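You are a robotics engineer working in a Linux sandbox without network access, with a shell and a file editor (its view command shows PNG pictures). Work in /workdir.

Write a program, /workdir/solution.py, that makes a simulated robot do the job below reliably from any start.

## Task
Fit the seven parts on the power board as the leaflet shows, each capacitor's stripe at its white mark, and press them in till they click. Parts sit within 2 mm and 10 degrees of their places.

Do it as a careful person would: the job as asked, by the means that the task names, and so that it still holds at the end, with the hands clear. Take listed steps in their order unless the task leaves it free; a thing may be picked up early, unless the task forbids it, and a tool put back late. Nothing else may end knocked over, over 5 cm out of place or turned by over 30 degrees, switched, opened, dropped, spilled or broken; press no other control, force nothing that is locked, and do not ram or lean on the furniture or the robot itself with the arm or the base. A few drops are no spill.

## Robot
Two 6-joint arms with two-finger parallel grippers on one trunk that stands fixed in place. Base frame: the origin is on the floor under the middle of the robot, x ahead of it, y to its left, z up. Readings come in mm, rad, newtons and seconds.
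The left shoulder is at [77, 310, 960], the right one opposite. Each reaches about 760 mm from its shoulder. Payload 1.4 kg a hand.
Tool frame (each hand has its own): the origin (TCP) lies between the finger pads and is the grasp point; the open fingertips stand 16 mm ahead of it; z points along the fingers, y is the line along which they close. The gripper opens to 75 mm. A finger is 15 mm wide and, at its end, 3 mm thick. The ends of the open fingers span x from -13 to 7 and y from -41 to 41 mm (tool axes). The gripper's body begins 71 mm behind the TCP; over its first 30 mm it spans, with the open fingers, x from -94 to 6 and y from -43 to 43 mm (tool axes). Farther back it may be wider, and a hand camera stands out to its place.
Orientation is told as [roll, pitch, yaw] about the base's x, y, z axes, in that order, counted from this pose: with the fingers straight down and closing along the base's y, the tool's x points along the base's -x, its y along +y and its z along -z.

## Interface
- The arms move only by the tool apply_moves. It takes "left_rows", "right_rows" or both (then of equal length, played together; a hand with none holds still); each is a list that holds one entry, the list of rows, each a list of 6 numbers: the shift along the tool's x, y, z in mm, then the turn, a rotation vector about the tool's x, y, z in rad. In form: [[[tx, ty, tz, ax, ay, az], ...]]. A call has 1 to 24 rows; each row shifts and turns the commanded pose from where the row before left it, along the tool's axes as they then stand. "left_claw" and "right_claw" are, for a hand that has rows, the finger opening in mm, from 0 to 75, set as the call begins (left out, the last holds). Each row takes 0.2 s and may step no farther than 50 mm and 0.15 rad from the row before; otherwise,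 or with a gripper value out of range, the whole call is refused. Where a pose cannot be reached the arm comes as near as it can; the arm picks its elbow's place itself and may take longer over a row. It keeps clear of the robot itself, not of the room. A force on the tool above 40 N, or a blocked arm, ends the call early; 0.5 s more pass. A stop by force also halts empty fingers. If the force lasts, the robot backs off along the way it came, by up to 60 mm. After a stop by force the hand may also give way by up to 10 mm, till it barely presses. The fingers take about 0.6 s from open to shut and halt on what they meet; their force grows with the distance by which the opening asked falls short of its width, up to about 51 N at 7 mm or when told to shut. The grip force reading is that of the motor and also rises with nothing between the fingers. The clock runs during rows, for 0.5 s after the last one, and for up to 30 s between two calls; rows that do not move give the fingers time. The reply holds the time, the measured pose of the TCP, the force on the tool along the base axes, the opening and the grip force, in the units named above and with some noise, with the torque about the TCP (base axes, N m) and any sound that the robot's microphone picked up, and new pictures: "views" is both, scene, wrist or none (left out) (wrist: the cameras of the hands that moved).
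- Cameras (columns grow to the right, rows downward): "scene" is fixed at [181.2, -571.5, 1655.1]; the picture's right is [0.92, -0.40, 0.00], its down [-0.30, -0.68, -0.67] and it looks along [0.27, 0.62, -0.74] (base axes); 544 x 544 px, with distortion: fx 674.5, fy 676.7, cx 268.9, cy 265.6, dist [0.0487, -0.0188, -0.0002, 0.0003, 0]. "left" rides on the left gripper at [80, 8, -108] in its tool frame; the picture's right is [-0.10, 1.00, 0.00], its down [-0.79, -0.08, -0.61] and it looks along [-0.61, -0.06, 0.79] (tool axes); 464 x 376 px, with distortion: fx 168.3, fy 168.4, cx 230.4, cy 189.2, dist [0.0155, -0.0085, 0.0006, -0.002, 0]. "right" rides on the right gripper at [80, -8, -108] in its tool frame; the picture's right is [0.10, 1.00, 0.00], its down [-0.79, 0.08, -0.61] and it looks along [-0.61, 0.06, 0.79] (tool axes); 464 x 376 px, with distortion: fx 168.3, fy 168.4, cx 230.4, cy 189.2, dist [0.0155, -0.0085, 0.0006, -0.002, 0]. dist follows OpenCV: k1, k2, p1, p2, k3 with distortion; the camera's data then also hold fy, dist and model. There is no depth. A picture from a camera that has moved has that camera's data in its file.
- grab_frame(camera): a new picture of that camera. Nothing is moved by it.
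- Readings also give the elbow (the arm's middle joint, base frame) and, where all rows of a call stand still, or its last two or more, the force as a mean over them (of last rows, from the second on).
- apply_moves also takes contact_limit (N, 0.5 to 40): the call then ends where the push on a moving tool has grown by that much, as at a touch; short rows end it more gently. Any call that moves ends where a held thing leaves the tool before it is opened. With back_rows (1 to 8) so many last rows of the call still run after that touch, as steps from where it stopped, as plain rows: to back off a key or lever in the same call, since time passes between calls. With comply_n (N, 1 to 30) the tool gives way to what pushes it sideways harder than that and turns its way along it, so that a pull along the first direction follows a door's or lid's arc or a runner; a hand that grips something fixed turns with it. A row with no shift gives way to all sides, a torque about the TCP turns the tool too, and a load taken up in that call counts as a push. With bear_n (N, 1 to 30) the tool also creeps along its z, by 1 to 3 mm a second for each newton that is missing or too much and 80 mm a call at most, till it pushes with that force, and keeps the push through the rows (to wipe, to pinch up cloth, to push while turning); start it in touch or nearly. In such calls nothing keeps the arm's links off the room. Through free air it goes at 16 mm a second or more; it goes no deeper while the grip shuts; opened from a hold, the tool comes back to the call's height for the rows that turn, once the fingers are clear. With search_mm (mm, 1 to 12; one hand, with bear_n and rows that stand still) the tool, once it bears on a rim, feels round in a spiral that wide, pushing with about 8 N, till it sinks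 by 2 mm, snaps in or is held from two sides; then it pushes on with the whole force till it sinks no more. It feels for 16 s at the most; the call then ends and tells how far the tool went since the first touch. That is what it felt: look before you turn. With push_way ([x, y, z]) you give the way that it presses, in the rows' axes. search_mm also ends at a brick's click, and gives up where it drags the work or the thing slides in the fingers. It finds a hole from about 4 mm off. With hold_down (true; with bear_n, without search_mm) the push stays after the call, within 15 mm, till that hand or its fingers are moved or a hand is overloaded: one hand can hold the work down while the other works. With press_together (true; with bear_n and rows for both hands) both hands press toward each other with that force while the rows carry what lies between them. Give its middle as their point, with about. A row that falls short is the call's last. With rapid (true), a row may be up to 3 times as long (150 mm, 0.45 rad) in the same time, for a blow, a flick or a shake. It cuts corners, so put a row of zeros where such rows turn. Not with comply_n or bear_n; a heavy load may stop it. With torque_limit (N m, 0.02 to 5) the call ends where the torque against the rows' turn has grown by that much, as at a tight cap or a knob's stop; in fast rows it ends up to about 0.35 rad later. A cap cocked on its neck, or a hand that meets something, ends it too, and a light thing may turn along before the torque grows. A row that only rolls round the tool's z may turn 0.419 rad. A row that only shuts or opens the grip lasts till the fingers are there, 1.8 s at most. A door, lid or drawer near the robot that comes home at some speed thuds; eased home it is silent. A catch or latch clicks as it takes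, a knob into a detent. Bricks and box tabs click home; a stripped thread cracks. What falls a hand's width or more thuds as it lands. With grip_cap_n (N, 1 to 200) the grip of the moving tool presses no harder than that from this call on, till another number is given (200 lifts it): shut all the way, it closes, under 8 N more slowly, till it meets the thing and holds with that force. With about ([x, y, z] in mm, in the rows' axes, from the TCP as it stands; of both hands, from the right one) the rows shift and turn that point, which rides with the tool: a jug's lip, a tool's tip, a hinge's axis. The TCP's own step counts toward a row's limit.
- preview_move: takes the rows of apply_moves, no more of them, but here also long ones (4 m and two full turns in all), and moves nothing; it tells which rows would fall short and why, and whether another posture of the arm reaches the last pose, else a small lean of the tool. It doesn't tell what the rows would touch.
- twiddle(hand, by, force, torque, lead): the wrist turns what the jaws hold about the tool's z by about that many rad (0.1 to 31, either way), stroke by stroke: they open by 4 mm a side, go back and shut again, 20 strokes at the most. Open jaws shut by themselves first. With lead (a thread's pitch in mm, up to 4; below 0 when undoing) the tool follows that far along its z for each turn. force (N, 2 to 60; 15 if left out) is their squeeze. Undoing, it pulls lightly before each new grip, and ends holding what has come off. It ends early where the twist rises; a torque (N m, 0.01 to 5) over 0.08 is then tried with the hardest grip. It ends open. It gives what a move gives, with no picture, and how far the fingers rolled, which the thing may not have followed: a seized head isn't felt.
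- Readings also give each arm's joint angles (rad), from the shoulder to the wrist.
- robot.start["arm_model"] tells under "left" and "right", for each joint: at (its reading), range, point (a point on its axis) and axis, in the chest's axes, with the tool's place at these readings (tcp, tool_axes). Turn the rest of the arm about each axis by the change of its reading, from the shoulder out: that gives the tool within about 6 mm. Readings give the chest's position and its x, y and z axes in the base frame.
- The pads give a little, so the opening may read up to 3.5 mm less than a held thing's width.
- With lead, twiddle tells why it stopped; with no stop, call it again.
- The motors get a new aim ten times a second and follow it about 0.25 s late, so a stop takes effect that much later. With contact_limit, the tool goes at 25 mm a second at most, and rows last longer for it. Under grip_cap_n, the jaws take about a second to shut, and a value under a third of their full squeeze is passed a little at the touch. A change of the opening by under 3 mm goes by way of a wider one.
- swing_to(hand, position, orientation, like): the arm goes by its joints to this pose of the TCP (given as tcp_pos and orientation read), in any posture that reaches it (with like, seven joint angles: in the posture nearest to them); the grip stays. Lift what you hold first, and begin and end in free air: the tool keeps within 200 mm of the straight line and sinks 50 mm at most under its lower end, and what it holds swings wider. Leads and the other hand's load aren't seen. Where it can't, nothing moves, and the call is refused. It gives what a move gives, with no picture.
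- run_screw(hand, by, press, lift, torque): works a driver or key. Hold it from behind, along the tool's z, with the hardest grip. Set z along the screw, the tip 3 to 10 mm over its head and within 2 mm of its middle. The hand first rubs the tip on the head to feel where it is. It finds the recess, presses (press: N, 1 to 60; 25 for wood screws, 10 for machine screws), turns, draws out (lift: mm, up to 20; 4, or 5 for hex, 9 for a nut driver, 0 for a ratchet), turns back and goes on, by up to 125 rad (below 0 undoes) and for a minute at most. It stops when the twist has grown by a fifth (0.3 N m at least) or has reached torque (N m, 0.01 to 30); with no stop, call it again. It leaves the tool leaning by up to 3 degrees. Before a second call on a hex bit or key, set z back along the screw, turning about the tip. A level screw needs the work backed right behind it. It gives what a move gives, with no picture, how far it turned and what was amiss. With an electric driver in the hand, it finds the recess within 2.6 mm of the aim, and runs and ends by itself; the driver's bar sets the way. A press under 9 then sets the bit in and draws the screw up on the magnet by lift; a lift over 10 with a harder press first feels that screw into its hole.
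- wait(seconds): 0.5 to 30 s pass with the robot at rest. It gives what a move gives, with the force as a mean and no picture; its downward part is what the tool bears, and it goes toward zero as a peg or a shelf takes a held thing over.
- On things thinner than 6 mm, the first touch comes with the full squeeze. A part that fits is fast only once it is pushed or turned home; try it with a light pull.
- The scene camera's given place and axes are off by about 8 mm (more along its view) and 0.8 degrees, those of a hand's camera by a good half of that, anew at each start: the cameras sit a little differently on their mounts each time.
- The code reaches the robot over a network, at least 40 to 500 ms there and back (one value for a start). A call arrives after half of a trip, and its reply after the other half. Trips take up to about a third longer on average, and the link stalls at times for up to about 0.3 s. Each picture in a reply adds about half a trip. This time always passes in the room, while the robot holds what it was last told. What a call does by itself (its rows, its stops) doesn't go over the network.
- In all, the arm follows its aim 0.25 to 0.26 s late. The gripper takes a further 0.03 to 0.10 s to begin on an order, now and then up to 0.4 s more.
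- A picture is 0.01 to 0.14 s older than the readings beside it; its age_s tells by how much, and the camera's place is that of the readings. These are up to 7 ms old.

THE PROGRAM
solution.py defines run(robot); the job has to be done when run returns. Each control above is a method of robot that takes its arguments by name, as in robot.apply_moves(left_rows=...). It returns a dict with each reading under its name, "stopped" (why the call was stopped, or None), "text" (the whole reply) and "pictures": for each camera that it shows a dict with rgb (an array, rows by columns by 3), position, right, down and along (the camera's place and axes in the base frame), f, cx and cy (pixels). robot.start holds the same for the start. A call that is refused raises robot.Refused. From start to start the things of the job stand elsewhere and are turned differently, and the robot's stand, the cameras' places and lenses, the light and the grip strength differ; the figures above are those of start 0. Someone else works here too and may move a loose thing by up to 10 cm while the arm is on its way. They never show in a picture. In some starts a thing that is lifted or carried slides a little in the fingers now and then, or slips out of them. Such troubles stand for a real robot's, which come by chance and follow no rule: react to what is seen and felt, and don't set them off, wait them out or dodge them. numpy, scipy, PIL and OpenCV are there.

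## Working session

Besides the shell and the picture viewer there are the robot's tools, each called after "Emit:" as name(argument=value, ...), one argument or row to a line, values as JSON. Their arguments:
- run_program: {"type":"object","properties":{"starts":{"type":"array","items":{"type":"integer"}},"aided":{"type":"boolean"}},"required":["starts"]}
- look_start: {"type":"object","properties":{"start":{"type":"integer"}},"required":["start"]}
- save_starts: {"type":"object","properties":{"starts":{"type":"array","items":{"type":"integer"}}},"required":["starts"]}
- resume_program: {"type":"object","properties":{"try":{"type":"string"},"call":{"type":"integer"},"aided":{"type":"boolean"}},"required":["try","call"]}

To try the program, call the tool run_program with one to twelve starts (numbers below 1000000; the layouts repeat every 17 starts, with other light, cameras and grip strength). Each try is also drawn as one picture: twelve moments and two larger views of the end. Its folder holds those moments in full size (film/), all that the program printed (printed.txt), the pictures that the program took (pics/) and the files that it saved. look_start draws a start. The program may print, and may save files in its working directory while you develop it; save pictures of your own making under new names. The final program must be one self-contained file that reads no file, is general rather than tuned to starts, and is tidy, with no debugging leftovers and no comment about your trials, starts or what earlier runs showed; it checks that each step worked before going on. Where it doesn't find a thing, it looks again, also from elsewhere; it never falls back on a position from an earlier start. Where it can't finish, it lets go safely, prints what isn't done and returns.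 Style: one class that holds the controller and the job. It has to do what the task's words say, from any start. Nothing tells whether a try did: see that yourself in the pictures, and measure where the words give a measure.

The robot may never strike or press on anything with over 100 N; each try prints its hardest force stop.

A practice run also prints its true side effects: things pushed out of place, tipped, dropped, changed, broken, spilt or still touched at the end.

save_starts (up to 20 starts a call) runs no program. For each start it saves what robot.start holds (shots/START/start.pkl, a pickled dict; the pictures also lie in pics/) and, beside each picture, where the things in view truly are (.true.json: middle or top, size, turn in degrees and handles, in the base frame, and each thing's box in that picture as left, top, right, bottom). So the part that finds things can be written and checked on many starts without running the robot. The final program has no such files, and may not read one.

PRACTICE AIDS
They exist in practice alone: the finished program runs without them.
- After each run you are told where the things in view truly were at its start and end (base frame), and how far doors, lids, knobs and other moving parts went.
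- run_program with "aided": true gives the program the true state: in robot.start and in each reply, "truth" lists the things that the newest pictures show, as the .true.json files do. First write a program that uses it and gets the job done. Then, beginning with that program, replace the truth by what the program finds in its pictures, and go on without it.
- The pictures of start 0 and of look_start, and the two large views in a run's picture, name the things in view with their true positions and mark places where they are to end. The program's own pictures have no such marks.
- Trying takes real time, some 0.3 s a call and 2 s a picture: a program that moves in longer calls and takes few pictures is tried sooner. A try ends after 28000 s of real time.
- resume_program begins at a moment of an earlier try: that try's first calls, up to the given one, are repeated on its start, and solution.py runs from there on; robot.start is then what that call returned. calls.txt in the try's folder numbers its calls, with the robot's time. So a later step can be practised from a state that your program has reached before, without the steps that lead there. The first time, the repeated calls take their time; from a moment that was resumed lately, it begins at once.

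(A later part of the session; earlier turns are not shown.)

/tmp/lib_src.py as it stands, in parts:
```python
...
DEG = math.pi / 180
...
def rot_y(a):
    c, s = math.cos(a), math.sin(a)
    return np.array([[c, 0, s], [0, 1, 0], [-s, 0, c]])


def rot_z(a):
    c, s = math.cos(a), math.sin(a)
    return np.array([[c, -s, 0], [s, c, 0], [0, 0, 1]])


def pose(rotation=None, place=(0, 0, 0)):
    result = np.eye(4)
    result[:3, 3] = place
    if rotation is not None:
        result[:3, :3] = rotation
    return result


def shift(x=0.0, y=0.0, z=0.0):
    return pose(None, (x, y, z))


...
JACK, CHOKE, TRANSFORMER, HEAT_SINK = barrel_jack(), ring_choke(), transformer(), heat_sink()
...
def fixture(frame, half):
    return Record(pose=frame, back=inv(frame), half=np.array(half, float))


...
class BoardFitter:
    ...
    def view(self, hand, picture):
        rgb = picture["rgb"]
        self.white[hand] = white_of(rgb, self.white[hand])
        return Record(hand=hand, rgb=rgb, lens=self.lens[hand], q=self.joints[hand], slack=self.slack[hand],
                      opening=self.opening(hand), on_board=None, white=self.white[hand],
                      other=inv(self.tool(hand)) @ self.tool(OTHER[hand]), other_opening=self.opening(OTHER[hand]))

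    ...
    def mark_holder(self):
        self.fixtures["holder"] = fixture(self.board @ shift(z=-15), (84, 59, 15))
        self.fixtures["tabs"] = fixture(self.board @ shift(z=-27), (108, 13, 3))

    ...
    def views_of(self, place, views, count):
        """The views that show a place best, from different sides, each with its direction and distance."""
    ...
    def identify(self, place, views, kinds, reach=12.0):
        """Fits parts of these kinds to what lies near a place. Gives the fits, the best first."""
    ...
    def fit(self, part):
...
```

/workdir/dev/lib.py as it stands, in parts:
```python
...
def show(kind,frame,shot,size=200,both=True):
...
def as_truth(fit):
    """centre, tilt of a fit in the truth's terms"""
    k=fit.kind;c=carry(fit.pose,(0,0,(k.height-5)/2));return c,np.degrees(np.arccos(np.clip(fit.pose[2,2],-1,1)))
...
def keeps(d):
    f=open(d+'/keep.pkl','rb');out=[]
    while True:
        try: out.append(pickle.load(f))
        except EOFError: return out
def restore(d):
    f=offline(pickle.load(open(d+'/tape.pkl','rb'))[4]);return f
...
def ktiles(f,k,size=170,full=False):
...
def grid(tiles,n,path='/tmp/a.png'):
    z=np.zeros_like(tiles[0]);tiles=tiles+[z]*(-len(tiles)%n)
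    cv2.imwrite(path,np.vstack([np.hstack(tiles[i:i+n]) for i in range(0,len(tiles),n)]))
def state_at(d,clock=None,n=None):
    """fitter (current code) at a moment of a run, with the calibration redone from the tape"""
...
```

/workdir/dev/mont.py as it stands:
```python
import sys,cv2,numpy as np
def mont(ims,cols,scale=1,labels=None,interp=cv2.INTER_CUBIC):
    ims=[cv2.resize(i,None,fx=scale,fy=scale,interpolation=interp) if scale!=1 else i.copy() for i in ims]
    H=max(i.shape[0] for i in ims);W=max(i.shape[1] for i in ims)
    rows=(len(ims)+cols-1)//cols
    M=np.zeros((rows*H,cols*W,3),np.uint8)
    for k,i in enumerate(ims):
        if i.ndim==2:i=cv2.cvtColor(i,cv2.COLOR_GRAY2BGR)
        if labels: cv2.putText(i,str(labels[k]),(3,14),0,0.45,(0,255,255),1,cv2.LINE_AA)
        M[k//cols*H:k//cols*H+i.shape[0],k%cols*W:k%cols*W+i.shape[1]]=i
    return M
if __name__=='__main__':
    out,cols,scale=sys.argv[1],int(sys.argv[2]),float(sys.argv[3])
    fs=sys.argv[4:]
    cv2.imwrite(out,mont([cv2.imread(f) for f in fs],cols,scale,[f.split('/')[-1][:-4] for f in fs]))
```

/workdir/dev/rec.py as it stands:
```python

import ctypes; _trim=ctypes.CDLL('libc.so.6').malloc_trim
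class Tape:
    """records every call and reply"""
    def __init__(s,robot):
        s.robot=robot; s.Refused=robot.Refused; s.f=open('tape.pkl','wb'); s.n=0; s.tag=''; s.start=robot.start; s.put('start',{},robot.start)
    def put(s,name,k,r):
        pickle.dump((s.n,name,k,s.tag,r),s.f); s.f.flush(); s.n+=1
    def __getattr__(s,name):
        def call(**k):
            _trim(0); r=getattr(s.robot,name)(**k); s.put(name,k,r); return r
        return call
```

```bash
cd /workdir; for s in 1750 1742; do echo == $s; grep -E "=====|CYCLE|pressed|above|grip |inspect" runs/016_start$s/out.txt | cut -c1-210 | head -75; done
```

```text
== 1750
183 ===== barrel jack 89.70
243 inspect barrel jack [-0.41 -0.38 -0.06 -0.18  0.05 -0.8 ] sd [0.44 0.2  0.57 0.61 0.7  0.48] miss 0.09 1585 [-2630, -2396, -1756] [0, 233] [ 2.6   0.63 -1.95] vs [-5.5  0.1  0.4] yaw -48/-48 tilt 53/53
258 inspect barrel jack [-0.14  0.21  0.13  0.19 -2.47 -0.12] sd [0.47 0.26 0.61 0.53 0.5  0.32] miss 0.09 1508 [-1661, -1288, -1272, -956] [0] [-1.98  0.18 -0.93] vs [-6.2  0.5  1.4] yaw 122/122 tilt 67/70
268 grip right barrel jack [-0.88 -0.1  -0.67 -0.07  0.1   0.08] miss 0.03 497 -258.30 vs [-5.6 -3.7 -1.3] yaw -90/-90 tilt 1/3
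268 CYCLE barrel jack 0 [ 0. -0.  0.]
270   above [ 2.4  -4.5   1.85 -0.99 -0.51 -0.01] [  0.  -5. -17.   3.  -1.   0.] [0. 0. 0. 0. 0. 0.]
274   pressed [-3.64  2.53  1.44  0.71  0.96 -0.14] [3.  1.3 6.2] []
274 CYCLE barrel jack 1 [-0.22  0.01  0.  ]
275   above [ 0.56 -1.09  5.75 -0.18 -0.21  0.07] [-1. -1. -7.  4.  2. -0.] [  0.  -4. -12.   2.  -1.   0.]
280   pressed [-5.34  3.21  1.16  0.62  1.3  -0.  ] [2.9 1.7 6.2] []
280 CYCLE barrel jack 2 [-0.14  1.19 -0.  ]
281   above [-0.02  0.81 11.02  0.35  0.19  0.18] [ 1. 10. -7.  4.  0. -4.] [ -1.  -5. -15.   5.   1.  -0.]
285   pressed [-1.5  -0.83  0.27 -0.13  0.57 -0.41] [-2.4 -1.5  4.2] []
288 grip right barrel jack [-1.08 -0.12 -0.89 -0.08  0.05  0.07] miss 0.04 497 -269.56 vs [-6.7 -4.4 -0.2] yaw -90/-90 tilt 0/3
288 CYCLE barrel jack 3 [-0.1  0.   0. ]
290   above [ 0.26 -0.91  4.12 -0.34 -0.15 -0.27] [-0. -9.  2.  1. -0.  5.] [ -0.   3. -15.   8.   1.  -3.]
294   pressed [-2.56 -0.49  0.03 -0.19  0.62 -0.22] [1.2 0.1 5.2] []
296 CYCLE barrel jack 4 [-0.89  1.79  0.  ]
298   above [-0.4   0.12  8.17  0.16  0.12  0.1 ] [-1.  4. -7.  7. -0. -1.] [ -0.  -4. -14.   8.   1.   0.]
302   pressed [-0.95 -2.32 -0.05 -0.71  0.35 -0.03] [ 0.4 -0.8  4.4] []
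303 CYCLE barrel jack 5 [-0.23  0.77  0.  ]
305   above [ 1.59 -1.39  7.57 -0.27 -0.34 -0.22] [ 1. -0. -2. -4.  3.  3.] [ -1.  -1. -15.  13.   0.  -0.]
309   pressed [-2.86 -0.28 -0.19 -0.28  0.75 -0.18] [0.9 1.  6.8] []
312 grip right barrel jack [-1.34 -0.15 -1.02 -0.07  0.12  0.07] miss 0.04 492 -255.19 vs [-7.1 -3.4 -1. ] yaw -90/-90 tilt 1/3
312 CYCLE barrel jack 6 [ 1.36 -1.01  0.  ]
314   above [ 0.48 -0.52  5.03 -0.11 -0.1   0.01] [ 0. -2. -8.  8.  1. -0.] [ -0.  -1. -15.  10.   2.   2.]
318   pressed [-2.91  0.73 -0.3  -0.16  0.71  0.08] [0.8 1.  5.6] []
319 CYCLE barrel jack 7 [-1.42 -1.61  0.  ]
321   above [ 2.4  -2.66  2.78 -0.91 -0.72 -0.15] [  1. -16.   7. -11.   4.   2.] [ -0.  -3. -15.  15.   3.   2.]
325   pressed [-3.18 -0.76  0.25 -0.21  0.91  0.18] [0.5 1.2 4.3] []
326 CYCLE barrel jack 8 [ 0.01  1.66 -0.  ]
328   above [-0.38 -0.21 12.84  0.22  0.53  0.22] [  1.  19. -15.   5.  -6.  -5.] [  0. -14. -10.   8.   6.   3.]
332   pressed [-3.71 -0.31 -0.21 -0.14  0.56 -0.07] [2.9 2.  5.8] []
335 grip right barrel jack [-1.47 -0.18 -1.08 -0.08  0.16  0.06] miss 0.04 489 -241.50 vs [-6.2 -3.4 -0.7] yaw -90/-90 tilt 1/3
335 CYCLE barrel jack 9 [ 0.58  0.11 -0.  ]
337   above [ 0.39 -1.81  7.14 -0.41 -0.08  0.02] [-0. -1. -2. -3. -3. -0.] [  1.  -0. -15.  11.   2.  -0.]
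341   pressed [-2.48 -0.25 -4.13 -0.12  0.61 -0.09] [ 1.7 -1.2  0.9] ['snap']
346 ===== ring choke 97.54
380 inspect ring choke [-0.06 -0.12 -0.71  0.93 -0.41 -0.61] sd [0.43 0.17 0.59 0.52 0.79 0.55] miss 0.16 1630 [-1542, -810] [0] [ 7.48 -0.64 -2.68] vs [-6.8 -7.   1.1] yaw 66/-113 tilt 22/21
386 grip left ring choke [-0.33  0.02  0.09  0.54 -0.02 -0.14] miss 0.13 588 -462.26 vs [-5.1 -5.5 -0.3] yaw 89/-90 tilt 1/1
386 CYCLE ring choke 0 [0. 0. 0.]
388   above [ 2.42  3.35  3.22  0.94 -0.57  0.02] [ -1.  -8.   0. -11.  -0.   0.] [0. 0. 0. 0. 0. 0.]
392   pressed [-0.34 -0.18  1.89 -0.05  0.09 -0.21] [ 0.4 -0.3  5.9] []
392 CYCLE ring choke 1 [ 0.   -0.39 -0.  ]
394   above [ 1.11  1.03  4.3   0.25 -0.35  0.09] [ 0. -5. -4.  3. -3. -1.] [-0. -6.  0. -8. -0.  0.]
398   pressed [ 1.07  1.52  2.19  0.13 -0.28 -0.1 ] [-1.6  0.8  5.1] []
398 CYCLE ring choke 2 [ 0.39 -1.09 -0.  ]
399   above [-0.71 -0.64  6.53  0.    0.04 -0.09] [ 0. -6.  6.  1.  1.  1.] [-0. -9. -3. -6. -3. -0.]
404   pressed [ 2.28  3.74  2.17  0.41 -0.63 -0.  ] [-1.1 -0.5  4.2] []
405 grip left ring choke [-0.32  0.03  0.1   0.46 -0.05 -0.12] miss 0.10 591 -479.32 vs [-5.6 -6.8 -0.4] yaw 90/-90 tilt 0/2
405 CYCLE ring choke 3 [ 0.04 -0.07  0.  ]
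407   above [-0.32 -0.26  8.75 -0.18  0.18  0.18] [ 0.  5. -8.  9. -0. -4.] [  0. -14.   1.  -6.  -2.   1.]
411   pressed [ 1.98  2.29  2.17  0.47 -0.52 -0.13] [1.8 0.5 5.6] []
411 CYCLE ring choke 4 [0.91 0.35 0.  ]
412   above [ 0.16  0.13  5.52  0.   -0.16  0.12] [ 1. -3. -4.  6. -3. -2.] [  0. -10.  -4.   0.  -2.  -2.]
417   pressed [ 1.94  1.78  2.61  0.47 -0.49 -0.33] [ 3.3 -1.   4.7] []
417 CYCLE ring choke 5 [-0.46  0.69  0.  ]
418   above [ 0.26  0.81 12.53 -0.08  0.19 -0.39] [-1. 10. -1. -9.  4.  8.] [  1. -12.  -7.   5.  -4.  -4.]
423   pressed [-0.27 -0.89  1.8  -0.01 -0.12  0.06] [-0.5  0.1  6.6] []
424 grip left ring choke [-0.13  0.12  0.02  0.29  0.01  0.04] miss 0.11 590 -360.91 vs [-5.4 -6.8  0.7] yaw 89/-90 tilt 1/2
424 CYCLE ring choke 6 [-0.18  0.1  -0.  ]
426   above [-1.74 -2.26  9.63 -0.39  0.36 -0.17] [-0. -3. 10.  1.  3.  2.] [ 0. -5. -7. -1. -1.  2.]
430   pressed [ 3.11 -0.24 -0.68  0.31 -0.64  0.43] [ 2.5 -0.7  5.8] []
431 CYCLE ring choke 7 [1.58 1.65 0.  ]
433   above [ 0.41  3.08  0.88  0.99 -0.14  0.29] [  0. -12.  -5.   4.   5.  -8.] [-0. -7. -0. -1.  1.  3.]
437   pressed [ 4.92  2.48 -0.55  0.17 -1.15  0.12] [-0.4  0.4  5.3] []
438 CYCLE ring choke 8 [ 2.21 -5.6   0.  ]
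441   above [ 1.08 -0.65 12.15 -0.3  -0.26  0.03] [-0.  7.  4. -9. -6.  2.] [  0. -15.  -4.   2.   5.  -2.]
445   pressed [ 1.55  0.96 -4.3   0.1  -0.68 -0.38] [ 4.1 -0.8  5.6] ['snap']
449 ===== small capacitor 104.30
482 inspect small capacitor [ 0.59 -0.31  0.44 -0.78  0.89 -3.94] sd [0.52 0.24 0.69 0.55 0.83 1.44] miss 0.09 1360 [-1258, -903, -573, -695, -746, -683, -578] [0] [-0.47  1.37 -0.31] vs [-3.6 -0.4  0.5] yaw -1
490 grip right small capacitor [-0.57 -0.43 -0.4  -0.3  -0.04  0.9 ] miss 0.10 472 -229.35 vs [-5.3 -4.3 -0.3] yaw -91/-92 tilt 1/0
490 CYCLE small capacitor 0 [0. 0. 0.]
492   above [ 1.19 -2.03  3.52 -0.63 -0.29 -0.12] [ 0. -8. -0. -3.  1.  2.] [0. 0. 0. 0. 0. 0.]
497   pressed [-0.08  0.52 -1.87  0.15  0.09 -0.04] [2.1 1.5 4.5] ['snap']
== 1742
210 ===== barrel jack 93.91
276 inspect barrel jack [-0.28 -0.39  0.16 -0.05  0.52 -0.03] sd [0.4  0.18 0.56 0.61 0.74 0.46] miss 0.07 1772 [-2586, -2264, -1760] [0] [ 1.65 -2.78 -1.26] vs [-4.2 -2.9  1.4] yaw -49/-48 tilt 65/64
283 grip right barrel jack [ 0.02 -0.11 -0.18 -0.01 -0.2  -0.05] miss 0.03 570 -294.22 vs [-5.6 -4.7 -1.5] yaw -91/-90 tilt 0/1
283 CYCLE barrel jack 0 [-0.  0.  0.]
285   above [ 0.3  -1.03  8.65 -0.08 -0.   -0.28] [-0.  3. -2. -1. -1.  5.] [0. 0. 0. 0. 0. 0.]
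289   pressed [ 0.42  0.48 -2.98 -0.2  -0.08  1.5 ] [-0.6 -1.   6.5] ['snap']
294 ===== ring choke 98.69
332 inspect ring choke [ 0.11  0.28 -0.31  0.19  1.18  0.63] sd [0.42 0.18 0.58 0.52 0.6  0.44] miss 0.10 1886 [-2095, -676] [0] [ 3.9   0.44 -2.56] vs [-7.9 -7.3  1.2] yaw 62/-117 tilt 50/50
338 grip left ring choke [ 0.27  0.01  0.21  0.12 -0.2  -0.02] miss 0.18 546 -258.58 vs [-4.1 -7.  -2. ] yaw 89/-90 tilt 0/0
338 CYCLE ring choke 0 [-0.  0.  0.]
340   above [0.05 0.61 7.8  0.08 0.09 0.01] [-0.  2. -4.  2.  2. -0.] [0. 0. 0. 0. 0. 0.]
344   pressed [-0.34 -3.77  1.07 -0.5   0.35 -0.13] [-0.4  0.5  6.7] []
344 CYCLE ring choke 1 [ 0.23 -0.06  0.  ]
346   above [ 2.24  1.98  4.04  0.46 -0.41 -0.06] [-1. -5. -9.  3. -0.  2.] [-0.  1. -3.  1.  1. -0.]
350   pressed [-0.   -2.06  1.32 -0.23  0.07  0.18] [-1.9  0.4  6. ] []
350 CYCLE ring choke 2 [ 0.31 -1.06  0.  ]
352   above [ 0.19  0.72  6.35  0.33 -0.09 -0.09] [-0. -5.  2. -3.  3.  2.] [-1. -2. -9.  3.  1.  1.]
356   pressed [-0.63 -1.24  1.58 -0.33  0.09  0.01] [-0.1  0.8  3.8] []
358 grip left ring choke [ 0.62  0.19  0.4  -0.01 -0.19  0.09] miss 0.17 559 -252.05 vs [-4.5 -8.   0.1] yaw 89/-90 tilt 1/1
358 CYCLE ring choke 3 [0.72 0.98 0.  ]
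360   above [-0.31 -2.22 12.45 -0.62  0.37  0.11] [-2. 11. -1.  2. -2. -0.] [-1. -6. -7.  1.  3.  2.]
364   pressed [-0.84 -1.17  0.51 -0.2   0.23  0.05] [-0.1  1.9  6.3] []
364 CYCLE ring choke 4 [0.62 0.88 0.  ]
366   above [ 1.42  0.55  5.82  0.26 -0.65 -0.05] [  1. -10.   6.  -8.  -6.   0.] [-2.  2. -8.  3.  2.  2.]
370   pressed [-0.3  -0.9   0.42  0.01  0.21  0.02] [-1.6  1.8  5. ] []
370 CYCLE ring choke 5 [-0.39 -0.04  0.  ]
372   above [ 1.12  1.37  2.16  0.28 -0.5  -0.19] [  2. -10.  -7.   8.  -4.   1.] [-1. -4. -4. -2. -3.  2.]
376   pressed [ 0.84 -0.03  0.66  0.3   0.42  0.37] [-1.3  1.1  4.3] []
378 grip left ring choke [ 0.68  0.07  0.39  0.07 -0.16  0.01] miss 0.16 558 -275.33 vs [-3.4 -7.   0.1] yaw 89/-90 tilt 0/0
378 CYCLE ring choke 6 [0.05 2.63 0.  ]
380   above [-2.05 -0.52 12.28 -0.29  0.74  0.22] [-0. 12. -1.  2.  7. -4.] [ -0. -12.  -9.   3.  -5.   3.]
384   pressed [0.69 1.07 0.7  0.31 0.07 0.09] [-0.5 -0.2  6.1] []
384 CYCLE ring choke 7 [-0.49 -0.97 -0.  ]
386   above [-0.84 -1.74 11.55 -0.37  0.36  0.01] [-1.  7.  3. -1.  0.  1.] [-0. -4. -9.  5. -1.  1.]
390   pressed [ 0.26  0.28 -3.66  0.36  0.05 -0.53] [-0.5  1.   4.5] ['snap']
395 ===== small capacitor 105.98
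436 inspect small capacitor [ 0.53 -0.44  0.08  0.57  0.59  1.79] sd [0.45 0.19 0.7  0.48 0.57 1.37] miss 0.12 1153 [-1163, -770, -414, -430, -513, -476, -305] [0] [-1.29  1.16 -0.01] vs [-6.5 -5.8  1.1] yaw -1
443 grip right small capacitor [-0.61 -0.12 -0.32  0.08  0.36 -0.49] miss 0.10 511 -235.99 vs [-4.4 -5.8 -1.6] yaw -91/-89 tilt 1/1
443 CYCLE small capacitor 0 [-0.  0.  0.]
445   above [ 2.21 -3.29  3.92 -0.45 -0.32  0.12] [ -0.   3. -23.  11.   1.  -2.] [0. 0. 0. 0. 0. 0.]
450   pressed [-0.45  1.82  1.99  0.22  0.23  0.02] [-0.2 -1.5  4.9] []
450 CYCLE small capacitor 1 [-0.25  0.21  0.  ]
451   above [-0.51 -0.8   5.99 -0.25  0.   -0.18] [-1. -5. -0.  1. -2.  4.] [ -0.   2. -15.   7.   1.  -2.]
456   pressed [0.08 1.27 1.62 0.1  0.04 0.16] [-2.7 -0.5  3.9] []
456 CYCLE small capacitor 2 [ 0.59 -0.42  0.  ]
457   above [ 0.89 -1.37  7.17 -0.33 -0.07  0.1 ] [ 1. -0. -3. -1. -2. -3.] [ -1.  -1. -15.   8.  -1.   1.]
462   pressed [ 0.88  0.96 -1.74  0.17 -0.35 -0.04] [1.  0.  3.3] ['snap']
466 ===== small capacitor 113.16
506 inspect small capacitor [  0.46  -0.26  -0.38 -22.1   -0.48  -7.15] sd [0.56 0.21 0.92 2.04 1.21 0.79] miss 0.11 1604 [-1120, -1040, -809, -426, -834, -404, -772, -761, -688, -844] [0, 80] [ 0.67 -1.13  0.7
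521 inspect small capacitor [ 0.24 -0.08  2.1  -0.59  0.48 -0.52] sd [0.56 0.2  0.93 1.85 0.67 0.78] miss 0.21 1466 [-1320, -1214, -1046, -564, -684, -683, -613, -417] [0, 106] [-0.61 -1.4  -1.51] vs [-5.6 -3.1
543 inspect small capacitor [-0.67  0.24  0.35  3.49 -0.97  0.59] sd [0.57 0.17 0.97 1.65 0.59 0.7 ] miss 0.30 1658 [-1201, -1108, -965, -454, -476, -512, -465, -304] [0, 92] [-0.33 -3.33  0.27] vs [-3.4 -3.5 -
556 inspect small capacitor [-0.66 -0.24  0.04 -3.86  0.79 -0.75] sd [0.55 0.19 0.99 1.36 0.54 0.68] miss 0.20 1669 [-1428, -1304, -1148, -590, -873, -870, -839, -858] [0, 123] [ 1.03 -1.66  0.04] vs [-1.7 -3.9
564 grip right small capacitor [ 0.36  0.34  0.58 -3.8   0.15 -1.66] miss 0.18 696 -385.58 vs [-5.4 -5.3 -1.2] yaw 66/74 tilt 76/77
613 inspect small capacitor [ 0.51  0.41  0.78 -1.79 -2.07 -3.03] sd [0.47 0.18 0.75 0.47 0.57 0.98] miss 0.13 1720 [-1675, -1473, -1347, -767, -856, -916, -851, -824] [0, 202] [-2.27 -0.58 -1.14] vs [-4.  -6.1
626 inspect small capacitor [-0.35  0.22  0.48 -2.31  0.63 -4.06] sd [0.46 0.19 0.72 0.65 0.89 1.32] miss 0.14 1846 [-1915, -1607, -1554, -923, -1155, -1235, -1176, -1181] [0] [-0.42  0.39 -0.71] vs [-5.4 -7.6 
634 grip left small capacitor [-0.39 -0.18  0.07  1.06  0.2   1.77] miss 0.12 595 -131.39 vs [-3.6 -6.4 -1. ] yaw -93/-94 tilt 0/0
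634 CYCLE small capacitor 0 [0. 0. 0.]
636   above [-1.81 -1.54  5.89 -0.15  0.05 -0.04] [ -1.   6. -18.  11.   2.   1.] [0. 0. 0. 0. 0. 0.]
641   pressed [ 0.79 -0.56 -1.4  -0.4   0.03 -0.26] [-0.6  1.7  4.7] ['snap']
645 ===== transformer 150.88
675 inspect transformer [-0.24  0.48  0.32 -0.79 -2.32  0.  ] sd [0.27 0.13 0.42 0.25 0.29 0.33] miss 0.15 5338 [-8312, -8040, -7954] [0] [ 2.1  -0.52 -0.82] vs [-5.6 -7.8  1.5] yaw -179/-178 tilt 59/57
684 grip left transformer [ 0.53  0.07 -0.48  0.3   0.62  0.4 ] miss 0.09 1878 -1764.79 vs [-4.5 -6.9 -0.3] yaw -92/-91 tilt 1/2
684 CYCLE transformer 0 [-0.  0.  0.]
686   above [-0.85  0.02  4.57 -0.18  0.31  0.1 ] [-0. -9.  3.  0. -3. -1.] [0. 0. 0. 0. 0. 0.]
691   pressed [-1.19 -0.    2.41  0.28  0.04 -0.22] [-1.3  0.3  6.3] []
691 CYCLE transformer 1 [-0.3   0.15  0.  ]
693   above [-0.32 -1.36  6.06 -0.22 -0.14 -0.31] [ -1.   2. -12.   9.   5.   5.] [-0. -6.  2.  0. -2. -1.]
697   pressed [-1.12  0.17 -1.56  0.12  0.31 -0.33] [-3.3  0.8  3.8] ['snap']
702 ===== heat sink 157.93
735 inspect heat sink [-0.04  0.38 -0.67 -0.08  0.77 -0.12] sd [0.63 0.16 0.82 0.36 0.33 0.16] miss 0.12 3178 [-2385, -1501, -2108, -1207] [0] [ 2.14  0.06 -0.43] vs [-7.2 -5.4  1.3] yaw 158/159 tilt 55/55
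741 grip left heat sink [-0.19  0.08 -0.13 -0.08  0.11  0.19] miss 0.04 1084 -782.14 vs [-7.3 -5.6  1.2] yaw -168/-168 tilt 72/72
784 inspect heat sink [-1.1  -0.61  1.46  0.66  0.45  0.49] sd [0.36 0.16 0.65 0.16 0.39 0.27] miss 0.11 4384 [-5959, -2874, -5327, -2817] [0] [ 2.45  0.92 -1.49] vs [-2.1 -3.3  0.7] yaw 8/9 tilt 68/69
794 grip right heat sink [ 0.54  0.06  0.07  0.16 -0.39 -0.29] miss 0.04 1341 -711.89 vs [-2.6 -8.1 -0.9] yaw -91/-88 tilt 0/1
794 CYCLE heat sink 0 [ 0. -0.  0.]
796   above [ 4.18 -5.32  6.47 -0.83 -0.65  0.08] [ -0.   4. -12. -10.  -1.  -1.] [0. 0. 0. 0. 0. 0.]
```

```bash
cd /workdir; grep -h " END " runs/016*/out.txt; grep -h " END " runs/015*/out.txt | head -3; free -m; which gcc cc g++ clang; python3 -c "import mujoco" ; python3 -c "import numba"; cat dev/build.py; grep -n "class Tape" -A28 dev/*.py | head -50; df -h /workdir | tail -1
```

```text
1324 END 283.21 391 308 MB
924 END 184.77 266 303 MB
1447 END 314.19 377 323 MB
716 END 134.53 228 274 MB
1001 END 289.18 200 280 MB
930 END 285.72 189 322 MB
965 END 208.09 211 226 MB
               total        used        free      shared  buff/cache   available
Mem:            3987         353        3423          13         438        3634
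Swap:              0           0           0
"""build.py dev <script>  |  build.py final"""
import sys,glob,re
src=''.join(open(f).read() for f in sorted(glob.glob('/workdir/src/*.py')))
if sys.argv[1]=='final':
    src=''.join(l for l in src.splitlines(True) if '#DBG' not in l)
else:
    src+=open('/workdir/dev/dbg.py').read()+open('/workdir/dev/rec.py').read()+open(sys.argv[2]).read()
compile(src,'solution.py','exec'); open('/workdir/solution.py','w').write(src); print(len(src.splitlines()),'lines')
dev/rec.py:3:class Tape:
dev/rec.py-4-    """records every call and reply"""
dev/rec.py-5-    def __init__(s,robot):
dev/rec.py-6-        s.robot=robot; s.Refused=robot.Refused; s.f=open('tape.pkl','wb'); s.n=0; s.tag=''; s.start=robot.start; s.put('start',{},robot.start)
dev/rec.py-7-    def put(s,name,k,r):
dev/rec.py-8-        pickle.dump((s.n,name,k,s.tag,r),s.f); s.f.flush(); s.n+=1
dev/rec.py-9-    def __getattr__(s,name):
dev/rec.py-10-        def call(**k):
dev/rec.py-11-            _trim(0); r=getattr(s.robot,name)(**k); s.put(name,k,r); return r
dev/rec.py-12-        return call
/dev/vda        252G   12G   70G  15% /which: no gcc in (/usr/local/sbin:/usr/local/bin:/usr/sbin:/usr/bin:/sbin:/bin)
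which: no cc in (/usr/local/sbin:/usr/local/bin:/usr/sbin:/usr/bin:/sbin:/bin)
which: no g++ in (/usr/local/sbin:/usr/local/bin:/usr/sbin:/usr/bin:/sbin:/bin)
which: no clang in (/usr/local/sbin:/usr/local/bin:/usr/sbin:/usr/bin:/sbin:/bin)
Traceback (most recent call last):
  File "<string>", line 1, in <module>
    import numba
ModuleNotFoundError: No module named 'numba'
```

```bash
cd /workdir; grep -vE "approach|sight|above" runs/016_start1745/out.txt | cut -c1-260 | sed -n '1,200p' | grep -vE "CYCLE|pressed" | head -120
```

```text
10 leaflet 1.70 [602.91  76.87 760.  ] 9.00
95 leaflet 1.65 [600.48  81.14 760.  ] 10.50
113 block left 1.21 [425.21 253.3  760.  ] -65.00
146 block left 1.25 [424.38 253.47 760.  ] -64.00
161 block right 1.07 [ 556.82 -194.73  760.  ] -101.00
208 block right 1.12 [ 560.02 -188.67  760.  ] -94.00
208 spot [422. 252. 784.] [('transformer', -10274, np.float64(0.15), 6657), ('transformer', -10177, np.float64(0.16), 6661), ('heat sink', -3433, np.float64(0.68), 5121)]
208 NAMED transformer vs [-1.8 -7.6  1.4] yaw -64/-63 tilt 0/0 [0, 96]
208 spot [350. 220. 784.] [('ring choke', -4719, np.float64(0.14), 4704), ('ring choke', -3142, np.float64(0.4), 4454), ('ring choke', -3081, np.float64(0.36), 4528), ('ring choke', -2906, np.float64(0.38), 4621)]
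208 NAMED ring choke vs [-3.7 -7.1  0.6] yaw 9/-171 tilt 96/95 [0]
208 spot [ 580. -190.  784.] [('large capacitor', -10217, np.float64(0.11), 7305), ('large capacitor', -8810, np.float64(0.24), 7314), ('large capacitor', -7960, np.float64(0.24), 7327), ('heat sink', -7886, np.float64(0.24), 6527), ('large capacitor', -7671, 
208 NAMED large capacitor vs [ -9.2 -13.5  -0.3] yaw 174/176 tilt 1/0 [0]
208 spot [478. 280. 784.] [('heat sink', -3427, np.float64(0.1), 5143), ('heat sink', -2507, np.float64(0.25), 5070), ('heat sink', -2240, np.float64(0.29), 4975), ('heat sink', -2235, np.float64(0.28), 5058)]
208 spot [ 626. -198.  784.] [('barrel jack', -2447, np.float64(0.4), 2677), ('barrel jack', -2436, np.float64(0.41), 2823), ('barrel jack', -2426, np.float64(0.42), 2754), ('barrel jack', -2362, np.float64(0.42), 2714), ('barrel jack', -2238, np.float64(0.43)
208 NAMED barrel jack vs [-15.8 -12.8  -1.4] yaw -129/24 tilt 92/90 [0, 10, 21, 85, 209]
208 spot [ 484. -184.  784.] [('small capacitor', -4682, np.float64(0.14), 3762), ('small capacitor', -4269, np.float64(0.19), 3775), ('small capacitor', -4147, np.float64(0.22), 3767), ('small capacitor', -4111, np.float64(0.21), 3761)]
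208 NAMED small capacitor vs [-10.9 -11.1   0.4] yaw -96/-94 tilt 1/0 [0]
208 spot [478. 318. 772.] [('heat sink', -1175, np.float64(0.29), 4100), ('heat sink', -838, np.float64(0.32), 3962), ('heat sink', -815, np.float64(0.29), 3558), ('heat sink', -747, np.float64(0.31), 3613), ('heat sink', -687, np.float64(0.35), 3161)]
208 spot [ 530. -186.  784.] [('small capacitor', -3492, np.float64(0.15), 3831), ('small capacitor', -3215, np.float64(0.19), 3807), ('small capacitor', -3024, np.float64(0.22), 3834)]
208 NAMED small capacitor vs [-10.6 -12.6   0.4] yaw -6/-4 tilt 0/0 [0]
208 spot [336. 192. 772.] []
208 spot [484. 340. 772.] []
208 spot [488. 242. 772.] []
208 spot [426. 230. 784.] []
208 spot [478. 280. 784.] [('heat sink', -3427, np.float64(0.1), 5143), ('heat sink', -2507, np.float64(0.25), 5070), ('heat sink', -2240, np.float64(0.29), 4975), ('heat sink', -2235, np.float64(0.28), 5058)]
208 NAMED heat sink vs [-1.5 -8.8  0.8] yaw -64/-63 tilt 1/0 [0]
208 ===== barrel jack 81.98
208 PICK barrel jack right 20.16 lay 16.00 14.62 [ 0.4   0.51 -0.76]
246 confirm barrel jack [-2.41  0.44  0.93 19.17  0.34  0.29] miss 0.45 0.07 88 -224.87 [0, 16, 24, 86, 211] vs [-18.2 -12.4   0.1] yaw -126/24 tilt 104/90
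251 confirm barrel jack [  0.75   1.03  -0.5   -7.   -11.03  -8.96] miss 0.49 1.00 0 0.00 [0, 16, 24, 86, 211] vs [-17.3 -11.1  -1. ] yaw -136/24 tilt 91/90
259 closing right 20.10 16.00
260 closed right 20.10 16.00 9.60 [-0.9 -0.2  0.8]
264 !!! the right hand's fingers missed the barrel jack
264 PICK barrel jack right 16.09 pass 16.00 15.57 [ 0.32  0.33 -0.89]
268 confirm barrel jack [ -0.79   3.18  -0.47 -75.07 -54.69  -7.57] miss 0.51 0.20 499 -2254.32 [0, 43, 46, 124, 192] vs [-12.4 -12.8  -4. ] yaw -151/14 tilt 3/90
271 !!! the barrel jack lies otherwise than it seemed
271 PICK barrel jack right 5.44 seat 13.00 33.42 [ 0.41  0.2  -0.89]
273 confirm barrel jack [ 1.59  0.11 -0.19 -7.38 -3.79 -4.66] miss 0.34 0.20 562 -2279.31 [0, 34, 81, 173, 176] vs [-10.7 -13.   -4.2] yaw -157/14 tilt 10/90
278 confirm barrel jack [-0.16  0.18 -0.1   2.5  -0.6  -3.1 ] miss 0.34 0.21 651 -2720.13 [0, 34, 81, 173, 176] vs [-10.9 -12.8  -4.3] yaw -160/14 tilt 8/90
285 closing right 15.60 13.00
286 closed right 15.10 13.00 52.80 [-0.2 -0.7  1.4]
290 !!! the right hand's fingers missed the barrel jack
290 PICK barrel jack right 9.11 seat 13.00 23.22 [ 0.68  0.15 -0.71]
292 confirm barrel jack [-0.37  3.83  0.74 -1.26  2.74  5.01] miss 0.39 0.21 424 -1363.47 [0, 19, 79, 160, 179] vs [-10.3 -13.   -3.5] yaw -155/11 tilt 9/90
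295 confirm barrel jack [-1.   -0.57 -0.04  1.92 -0.74 -1.43] miss 0.40 0.16 390 -1221.29 [0, 19, 79, 160, 179] vs [-11.3 -13.5  -3.6] yaw -156/11 tilt 7/90
301 closing right 15.90 13.00
302 closed right 15.10 13.00 51.30 [-0.1  0.8 -0.1]
305 !!! the right hand's fingers missed the barrel jack
305 PICK barrel jack right 8.93 seat 13.00 33.42 [ 0.46  0.1  -0.88]
308 confirm barrel jack [-0.72  2.59 -0.53 -0.11 -0.27 -1.36] miss 0.41 0.20 531 -1923.50 [0, 10, 80, 149, 187] vs [-11.  -13.9  -4.1] yaw -157/17 tilt 7/90
313 confirm barrel jack [-1.    0.27  0.2   3.65  2.22 -1.17] miss 0.41 0.30 501 -1784.20 [0, 10, 80, 149, 187] vs [-12.1 -13.5  -3.9] yaw -158/17 tilt 4/90
322 closing right 15.60 13.00
323 closed right 14.70 13.00 53.20 [ 0.2  0.3 -0.1]
326 !!! the right hand's fingers missed the barrel jack
326 PICK barrel jack right 10.51 seat 13.00 34.27 [ 0.63  0.22 -0.74]
329 confirm barrel jack [-1.08  2.79  0.72 -1.65  2.05 -1.63] miss 0.46 0.14 275 -1003.67 [0, 6, 88, 158, 191] vs [-13.3 -12.7  -3.2] yaw -160/22 tilt 7/90
334 confirm barrel jack [ 0.1   0.37 -0.03 -0.83 -3.08  2.27] miss 0.51 0.14 278 -1123.17 [0, 6, 88, 158, 191] vs [-13.  -12.4  -3.2] yaw -158/22 tilt 6/90
341 closing right 15.90 13.00
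343 closed right 14.50 13.00 53.10 [-2.  -1.1 -0.1]
346 !!! the right hand's fingers missed the barrel jack
346 PICK barrel jack right 11.47 seat 13.00 33.42 [ 0.45  0.1  -0.89]
348 confirm barrel jack [-1.52  1.18 -1.34 -2.77  0.99  1.39] miss 0.56 0.17 320 -692.55 [0, 12, 106, 153, 213] vs [-12.6 -14.3  -4.5] yaw -157/20 tilt 9/90
351 confirm barrel jack [ 0.56  0.62 -0.38 -1.03 -6.08 -3.04] miss 0.39 0.17 352 -1075.51 [0, 12, 106, 153, 213] vs [-11.8 -13.8  -4.9] yaw -160/20 tilt 11/90
361 closing right 16.20 13.00
362 closed right 14.40 13.00 49.70 [-2.  -1.   1.3]
365 !!! the right hand's fingers missed the barrel jack
365 PICK barrel jack right 16.62 seat 13.00 14.31 [ 0.71  0.12 -0.69]
368 confirm barrel jack [ 1.04 -0.12  0.1   1.29  1.08 -1.79] miss 0.47 0.13 39 21.30 [0, 11, 110, 155, 215] vs [ -8.8 -15.8  -4.8] yaw -162/16 tilt 9/90
371 confirm barrel jack [ 0.42  1.02  0.1  -0.47  0.12 -6.56] miss 0.45 0.11 45 2.51 [0, 11, 110, 155, 215] vs [ -8.4 -14.8  -4.7] yaw -168/16 tilt 9/90
380 closing right 15.60 13.00
382 closed right 14.80 13.00 53.30 [-2.6 -0.4 -0.2]
385 !!! the right hand's fingers missed the barrel jack
385 PICK barrel jack right 15.62 seat 13.00 19.66 [ 0.51 -0.04 -0.86]
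388 confirm barrel jack [-0.11  1.8  -1.41  1.96  0.42 -6.74] miss 0.48 0.31 145 -380.08 [0, 10, 121, 148, 223] vs [ -8.6 -13.   -6.1] yaw -175/11 tilt 7/90
393 confirm barrel jack [ 0.94  1.19  0.6   4.44 -0.67 -6.41] miss 0.50 0.47 136 -366.48 [0, 10, 121, 148, 223] vs [ -7.7 -11.6  -5.6] yaw 179/11 tilt 3/90
403 closing right 15.80 13.00
404 closed right 14.60 13.00 53.20 [ 0.4 -0.3  1.3]
407 !!! the right hand's fingers missed the barrel jack
407 ===== ring choke 100.11
407 PICK ring choke left 7.68 pass 21.40 19.41 [-0.02  0.1  -0.99]
415 confirm ring choke [ 1.04  0.98 -1.01 -0.06  0.09  0.24] miss 0.17 0.18 925 -4255.88 [0] vs [-2.6 -6.1 -0.4] yaw 9/-171 tilt 96/95
419 confirm ring choke [ 0.28  0.94 -0.11 -0.12  0.08 -0.01] miss 0.17 0.18 1103 -5570.00 [0] vs [-2.3 -5.2 -0.5] yaw 9/-171 tilt 96/95
425 closing left 21.50 21.40
426 closed left 20.80 21.40 49.20 [ 0.1 -0.7  1. ]
446 inspect ring choke [-1.4  -0.55 -0.56  0.46  5.98 -0.46] sd [0.35 0.14 0.71 0.54 0.6  0.42] miss 0.21 3190 [-3761, -1382] [0] [ 2.44  0.56 -0.25] vs [-9.4 -9.7  3.1] yaw 171/-7 tilt 153/155
446 PLAN ring choke left 4.88 ('pass', np.float64(10.0), np.float64(57.566591688967605), array([1.09])) 24.260709651904424
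456 grip left ring choke [0.05 0.01 0.71 0.21 0.64 0.21] miss 0.21 1110 -736.74 vs [-6.1 -7.7 -2. ] yaw -22/159 tilt 55/62
461 offered ring choke [ 0.33  0.57  1.24  0.06 -2.37 -0.26] lined [-1.24  1.05 -4.26] sd [1.06 1.4  0.34] miss 0.41 482 -293.76
466 offered ring choke [ 0.23 -0.04  1.24  0.63 -6.07  0.26] lined [-1.13  0.95 -4.5 ] sd [0.81 1.13 0.23] miss 0.36 991 -725.20
475 closing right 9.60 10
476 closed right 9.00 10 53.50 [0.1 0.  1. ]
503 inspect ring choke [-0.67  0.29 -0.09 -0.    1.19  0.38] sd [0.39 0.17 0.81 0.44 0.51 0.42] miss 0.28 1697 [-2153, -1470] [0] [ 1.66 -0.5  -0.59] vs [-5.7 -5.6  0.6] yaw 83/-97 tilt 53/53
503 PLAN ring choke right 1.65 seat 60.36402978874479
510 grip right ring choke [ 0.07 -0.31  0.25 -0.42 -0.03  0.14] miss 0.09 709 -367.79 vs [-6.  -8.1  0.9] yaw 89/-90 tilt 1/0
517 ~~ ['heard: snap']
519 released 27.80 ['snap']
521 ===== small capacitor 112.11
521 PICK small capacitor right 3.68 seat 13.00 50.07 [ 0.24  0.07 -0.97]
527 confirm small capacitor [-1.51 -0.11 -1.31  0.22 -0.24  0.63] miss 0.11 0.11 540 -1991.70 [0] vs [ -9.4 -10.2  -0.9] yaw -96/-95 tilt 1/0
531 confirm small capacitor [ 0.12  0.03 -0.49 -0.11  0.08  0.22] miss 0.11 0.10 659 -2419.16 [0] vs [ -9.3 -10.2  -1.4] yaw -96/-95 tilt 1/0
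539 closing right 12.10 13.00
540 closed right 11.70 13.00 50.10 [ 0.7  0.  -0.2]
556 inspect small capacitor [-0.67  0.36  0.25 -0.13 -0.11  0.02] sd [0.43 0.18 0.71 0.42 0.53 0.92] miss 0.12 1386 [-1632, -1224, -692, -651, -771, -710, -867] [0] [-0.02  0.66  0.28] vs [-6.4 -3.4  0.3] yaw -159/-158 tilt 66/66
556 PLAN small capacitor right 2.26 seat 53.88160793240245
564 grip right small capacitor [ 0.05 -0.05 -0.27 -0.6   0.48 -1.87] miss 0.13 565 -308.64 vs [-3.6 -8.3  1.1] yaw -89/-90 tilt 2/1
571 ~~ ['heard: snap']
574 released 30.40 ['snap']
576 ===== small capacitor 117.93
576 PICK small capacitor right 3.28 seat 13.00 50.07 [ 0.03  0.25 -0.97]
581 confirm small capacitor [-1.47  0.95 -1.08  0.25 -0.15  1.31] miss 0.14 0.14 568 -1680.07 [0] vs [ -9.1 -10.6  -0.6] yaw -4/-5 tilt 0/0
585 confirm small capacitor [-0.1   0.2  -0.11 -0.15  0.22 -1.11] miss 0.14 0.16 676 -1946.20 [0] vs [ -9.2 -10.4  -0.8] yaw -5/-5 tilt 0/0
595 closing right 12.50 13.00
596 closed right 11.40 13.00 52.90 [-1.7 -0.7  0.6]
616 inspect small capacitor [ 0.79 -0.07  0.38 -0.05 -0.56 -1.35] sd [0.4  0.19 0.66 0.37 0.78 1.37] miss 0.10 1793 [-2237, -1901, -908, -1024, -1056, -1023, -1119] [0] [-0.36  0.04 -0.81] vs [-8.9 -7.7  0.7] yaw -158/-157 tilt 44/44
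616 PLAN small capacitor right 1.76 seat 50.84429488887435
624 grip right small capacitor [-0.73  0.2  -0.48  0.02  0.16  2.17] miss 0.09 548 -237.71 vs [-5.5 -8.6 -0.4] yaw -93/-90 tilt 1/1
645 grip right small capacitor [-0.3   0.3  -0.45  0.16  0.51  1.48] miss 0.12 552 -220.45 vs [-6.2 -9.9 -0.1] yaw -90/-88 tilt 2/1
667 grip right small capacitor [-0.61  0.32 -0.23  0.46  0.17  2.37] miss 0.11 566 -419.00 vs [ -5.6 -10.   -0.8] yaw -92/-88 tilt 0/0
689 grip right small capacitor [-0.24  0.41 -0.48  0.2   0.54  1.53] miss 0.12 580 -229.34 vs [-5.8 -9.1 -0.5] yaw -90/-87 tilt 1/1
710 !!! the small capacitor doesn't go into its holes
```

```bash
cd /workdir; python3 -c "import mujoco; print(mujoco.__version__)"; cat dev/rec.py | head -3; python3 - <<'E'
import sys
sys.argv=['x']
exec(open('/workdir/dev/lib.py').read())
d='/workdir/runs/016_start1745';K=keeps(d);f=restore(d)
tiles=[]
for k in [k for k in K if k[0]=='confirm' and k[8]=='barrel jack'][:12]:
    tiles+=ktiles(f,k,170,True)
grid(tiles,9)
E
```

```text
3.10.0

import ctypes; _trim=ctypes.CDLL('libc.so.6').malloc_trim
class Tape:
```

View /tmp/a.png

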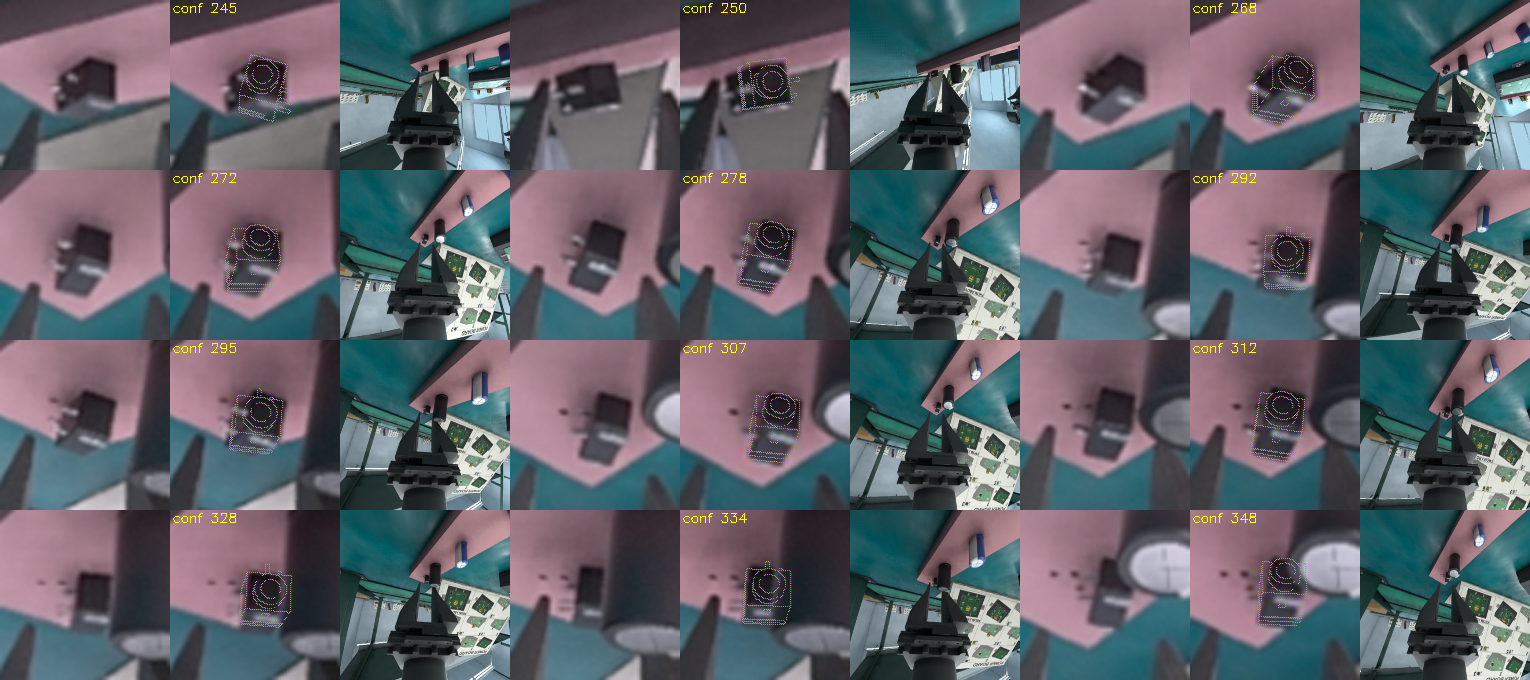

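```bash
cd /workdir; cat >> dev/lib.py <<'E'
def run_at(d,clock):
    """state of a full run at a clock, with the calibration and fixtures that it logged"""
    f=state_at(d,clock);K=keeps(d);k=([k for k in K if k[1]<=clock] or K[:1])[-1];f.unknowns,f.board=dict(k[2]),k[3];f.mark_holder()
    for l in open(d+'/out.txt'):
        w=l.replace('[',' ').replace(']',' ').split()
        if len(w)>2 and w[0].isdigit() and float(w[0])<=clock+1:
            if w[1]=='leaflet': f.fixtures['leaflet']=fixture(pose(rot_z(float(w[6])*DEG),list(map(float,w[3:6])))@shift(-10)@pose(rot_y(23*DEG))@shift(80,0,150),(80,214,155))
            if w[1]=='block' and float(w[3])>.5: f.fixtures[w[2]+' block']=fixture(pose(rot_z(float(w[7])*DEG),list(map(float,w[4:7])))@shift(z=8),(28,100,8))
    return f
def fit_tiles(fit,shots,size=150):
    out=[]
    for s,sl in zip(shots,fit.slips):
        t=show(fit.kind,pose(None,sl)@fit.pose,s,size);raw=cv2.resize((255*np.clip(s.rgb,0,1)[...,::-1]**.7).astype(np.uint8),(size,size),interpolation=cv2.INTER_CUBIC)
        cv2.putText(t[0],'%d'%s.view.clock,(2,12),0,.45,(0,255,255));out+=[raw,t[0],t[1]]
    return out
def ttell(fit):
    c,t=as_truth(fit);return '%s %d m%.2f a%d %s yaw %.0f tilt %.0f'%(fit.kind.name,fit.cost,fit.miss,fit.area,np.round(c),np.degrees(np.arctan2(fit.pose[1,0],fit.pose[0,0])),t)
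E
OMP_NUM_THREADS=1 python3 - <<'E'
exec(open('/workdir/dev/lib.py').read())
d='/workdir/runs/016_start1745';f=run_at(d,252)
print([t for v in f.V[-1:] for t in v.truth if 'jack' in t['name']])
place=np.array([626,-198,784.])
tiles=[]
for V in ([v for v in f.V if v.clock and 96<v.clock<209],[v for v in f.V if v.clock and 96<v.clock]):
    print([(int(v.clock),w.round(2),int(dd)) for v,w,dd in f.views_of(place,V,8)])
    fits=f.identify(place,V,[JACK])
    for x in fits: print(ttell(x),x.slips.round(1).tolist())
    tiles+=fit_tiles(fits[0],f.shots,130)
grid(tiles,12)
E
```

```text
[{'name': 'barrel jack', 'centre': [642.0, -187.0, 783.0], 'size': [22.0, 13.0, 16.0], 'yaw': 24.0, 'tilt': 90, 'foot_top_z': [776.0, 789.0]}]
[(203, array([-0.31,  0.69,  0.65]), 82), (190, array([-0.01, -0.69,  0.72]), 106), (169, array([-0.84, -0.38,  0.39]), 198), (193, array([-0.32, -0.81,  0.49]), 148), (208, array([-0.4 ,  0.73,  0.56]), 131), (179, array([-0.79,  0.5 ,  0.36]), 210), (155, array([-0.81, -0.39,  0.43]), 333), (132, array([-0.28,  0.95,  0.14]), 557)]
barrel jack -2436 m0.42 a2753 [ 630. -200.  779.] yaw 53 tilt 10 [[-1.9, -0.5, -1.9], [1.2, 0.9, 1.0], [0.2, -1.2, -0.8], [0.5, 0.8, 1.7]]
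barrel jack -2435 m0.40 a2664 [ 626. -200.  782.] yaw -129 tilt 92 [[-0.9, -0.3, -3.3], [0.9, 0.3, 2.0], [0.1, -0.8, -0.7], [-0.0, 0.8, 1.6]]
barrel jack -2431 m0.41 a2826 [ 628. -200.  779.] yaw -137 tilt 16 [[-1.3, 0.2, -2.1], [0.7, 0.5, 1.5], [-0.0, -1.0, -0.5], [0.7, 0.3, 0.9]]
barrel jack -2368 m0.42 a2710 [ 629. -201.  784.] yaw -130 tilt 162 [[-0.6, -1.0, -3.1], [0.8, 1.2, 2.2], [-0.2, -0.9, -0.5], [0.0, 0.7, 1.4]]
barrel jack -2214 m0.43 a2875 [ 630. -202.  781.] yaw -140 tilt 87 [[-1.2, -0.2, -1.4], [0.3, 0.0, 1.5], [-0.1, -0.0, -1.4], [1.0, 0.2, 1.0]]
[(203, array([-0.31,  0.69,  0.65]), 82), (190, array([-0.01, -0.69,  0.72]), 106), (169, array([-0.84, -0.38,  0.39]), 198), (193, array([-0.32, -0.81,  0.49]), 148), (208, array([-0.4 ,  0.73,  0.56]), 131), (245, array([-0.52, -0.76,  0.38]), 169), (179, array([-0.79,  0.5 ,  0.36]), 210), (155, array([-0.81, -0.39,  0.43]), 333)]
barrel jack -2436 m0.42 a2753 [ 630. -200.  779.] yaw 53 tilt 10 [[-1.9, -0.5, -1.9], [1.2, 0.9, 1.0], [0.2, -1.2, -0.8], [0.5, 0.8, 1.7]]
barrel jack -2435 m0.40 a2664 [ 626. -200.  782.] yaw -129 tilt 92 [[-0.9, -0.3, -3.3], [0.9, 0.3, 2.0], [0.1, -0.8, -0.7], [-0.0, 0.8, 1.6]]
barrel jack -2431 m0.41 a2826 [ 628. -200.  779.] yaw -137 tilt 16 [[-1.3, 0.2, -2.1], [0.7, 0.5, 1.5], [-0.0, -1.0, -0.5], [0.7, 0.3, 0.9]]
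barrel jack -2368 m0.42 a2710 [ 629. -201.  784.] yaw -130 tilt 162 [[-0.6, -1.0, -3.1], [0.8, 1.2, 2.2], [-0.2, -0.9, -0.5], [0.0, 0.7, 1.4]]
barrel jack -2214 m0.43 a2875 [ 630. -202.  781.] yaw -140 tilt 87 [[-1.2, -0.2, -1.4], [0.3, 0.0, 1.5], [-0.1, -0.0, -1.4], [1.0, 0.2, 1.0]]
```

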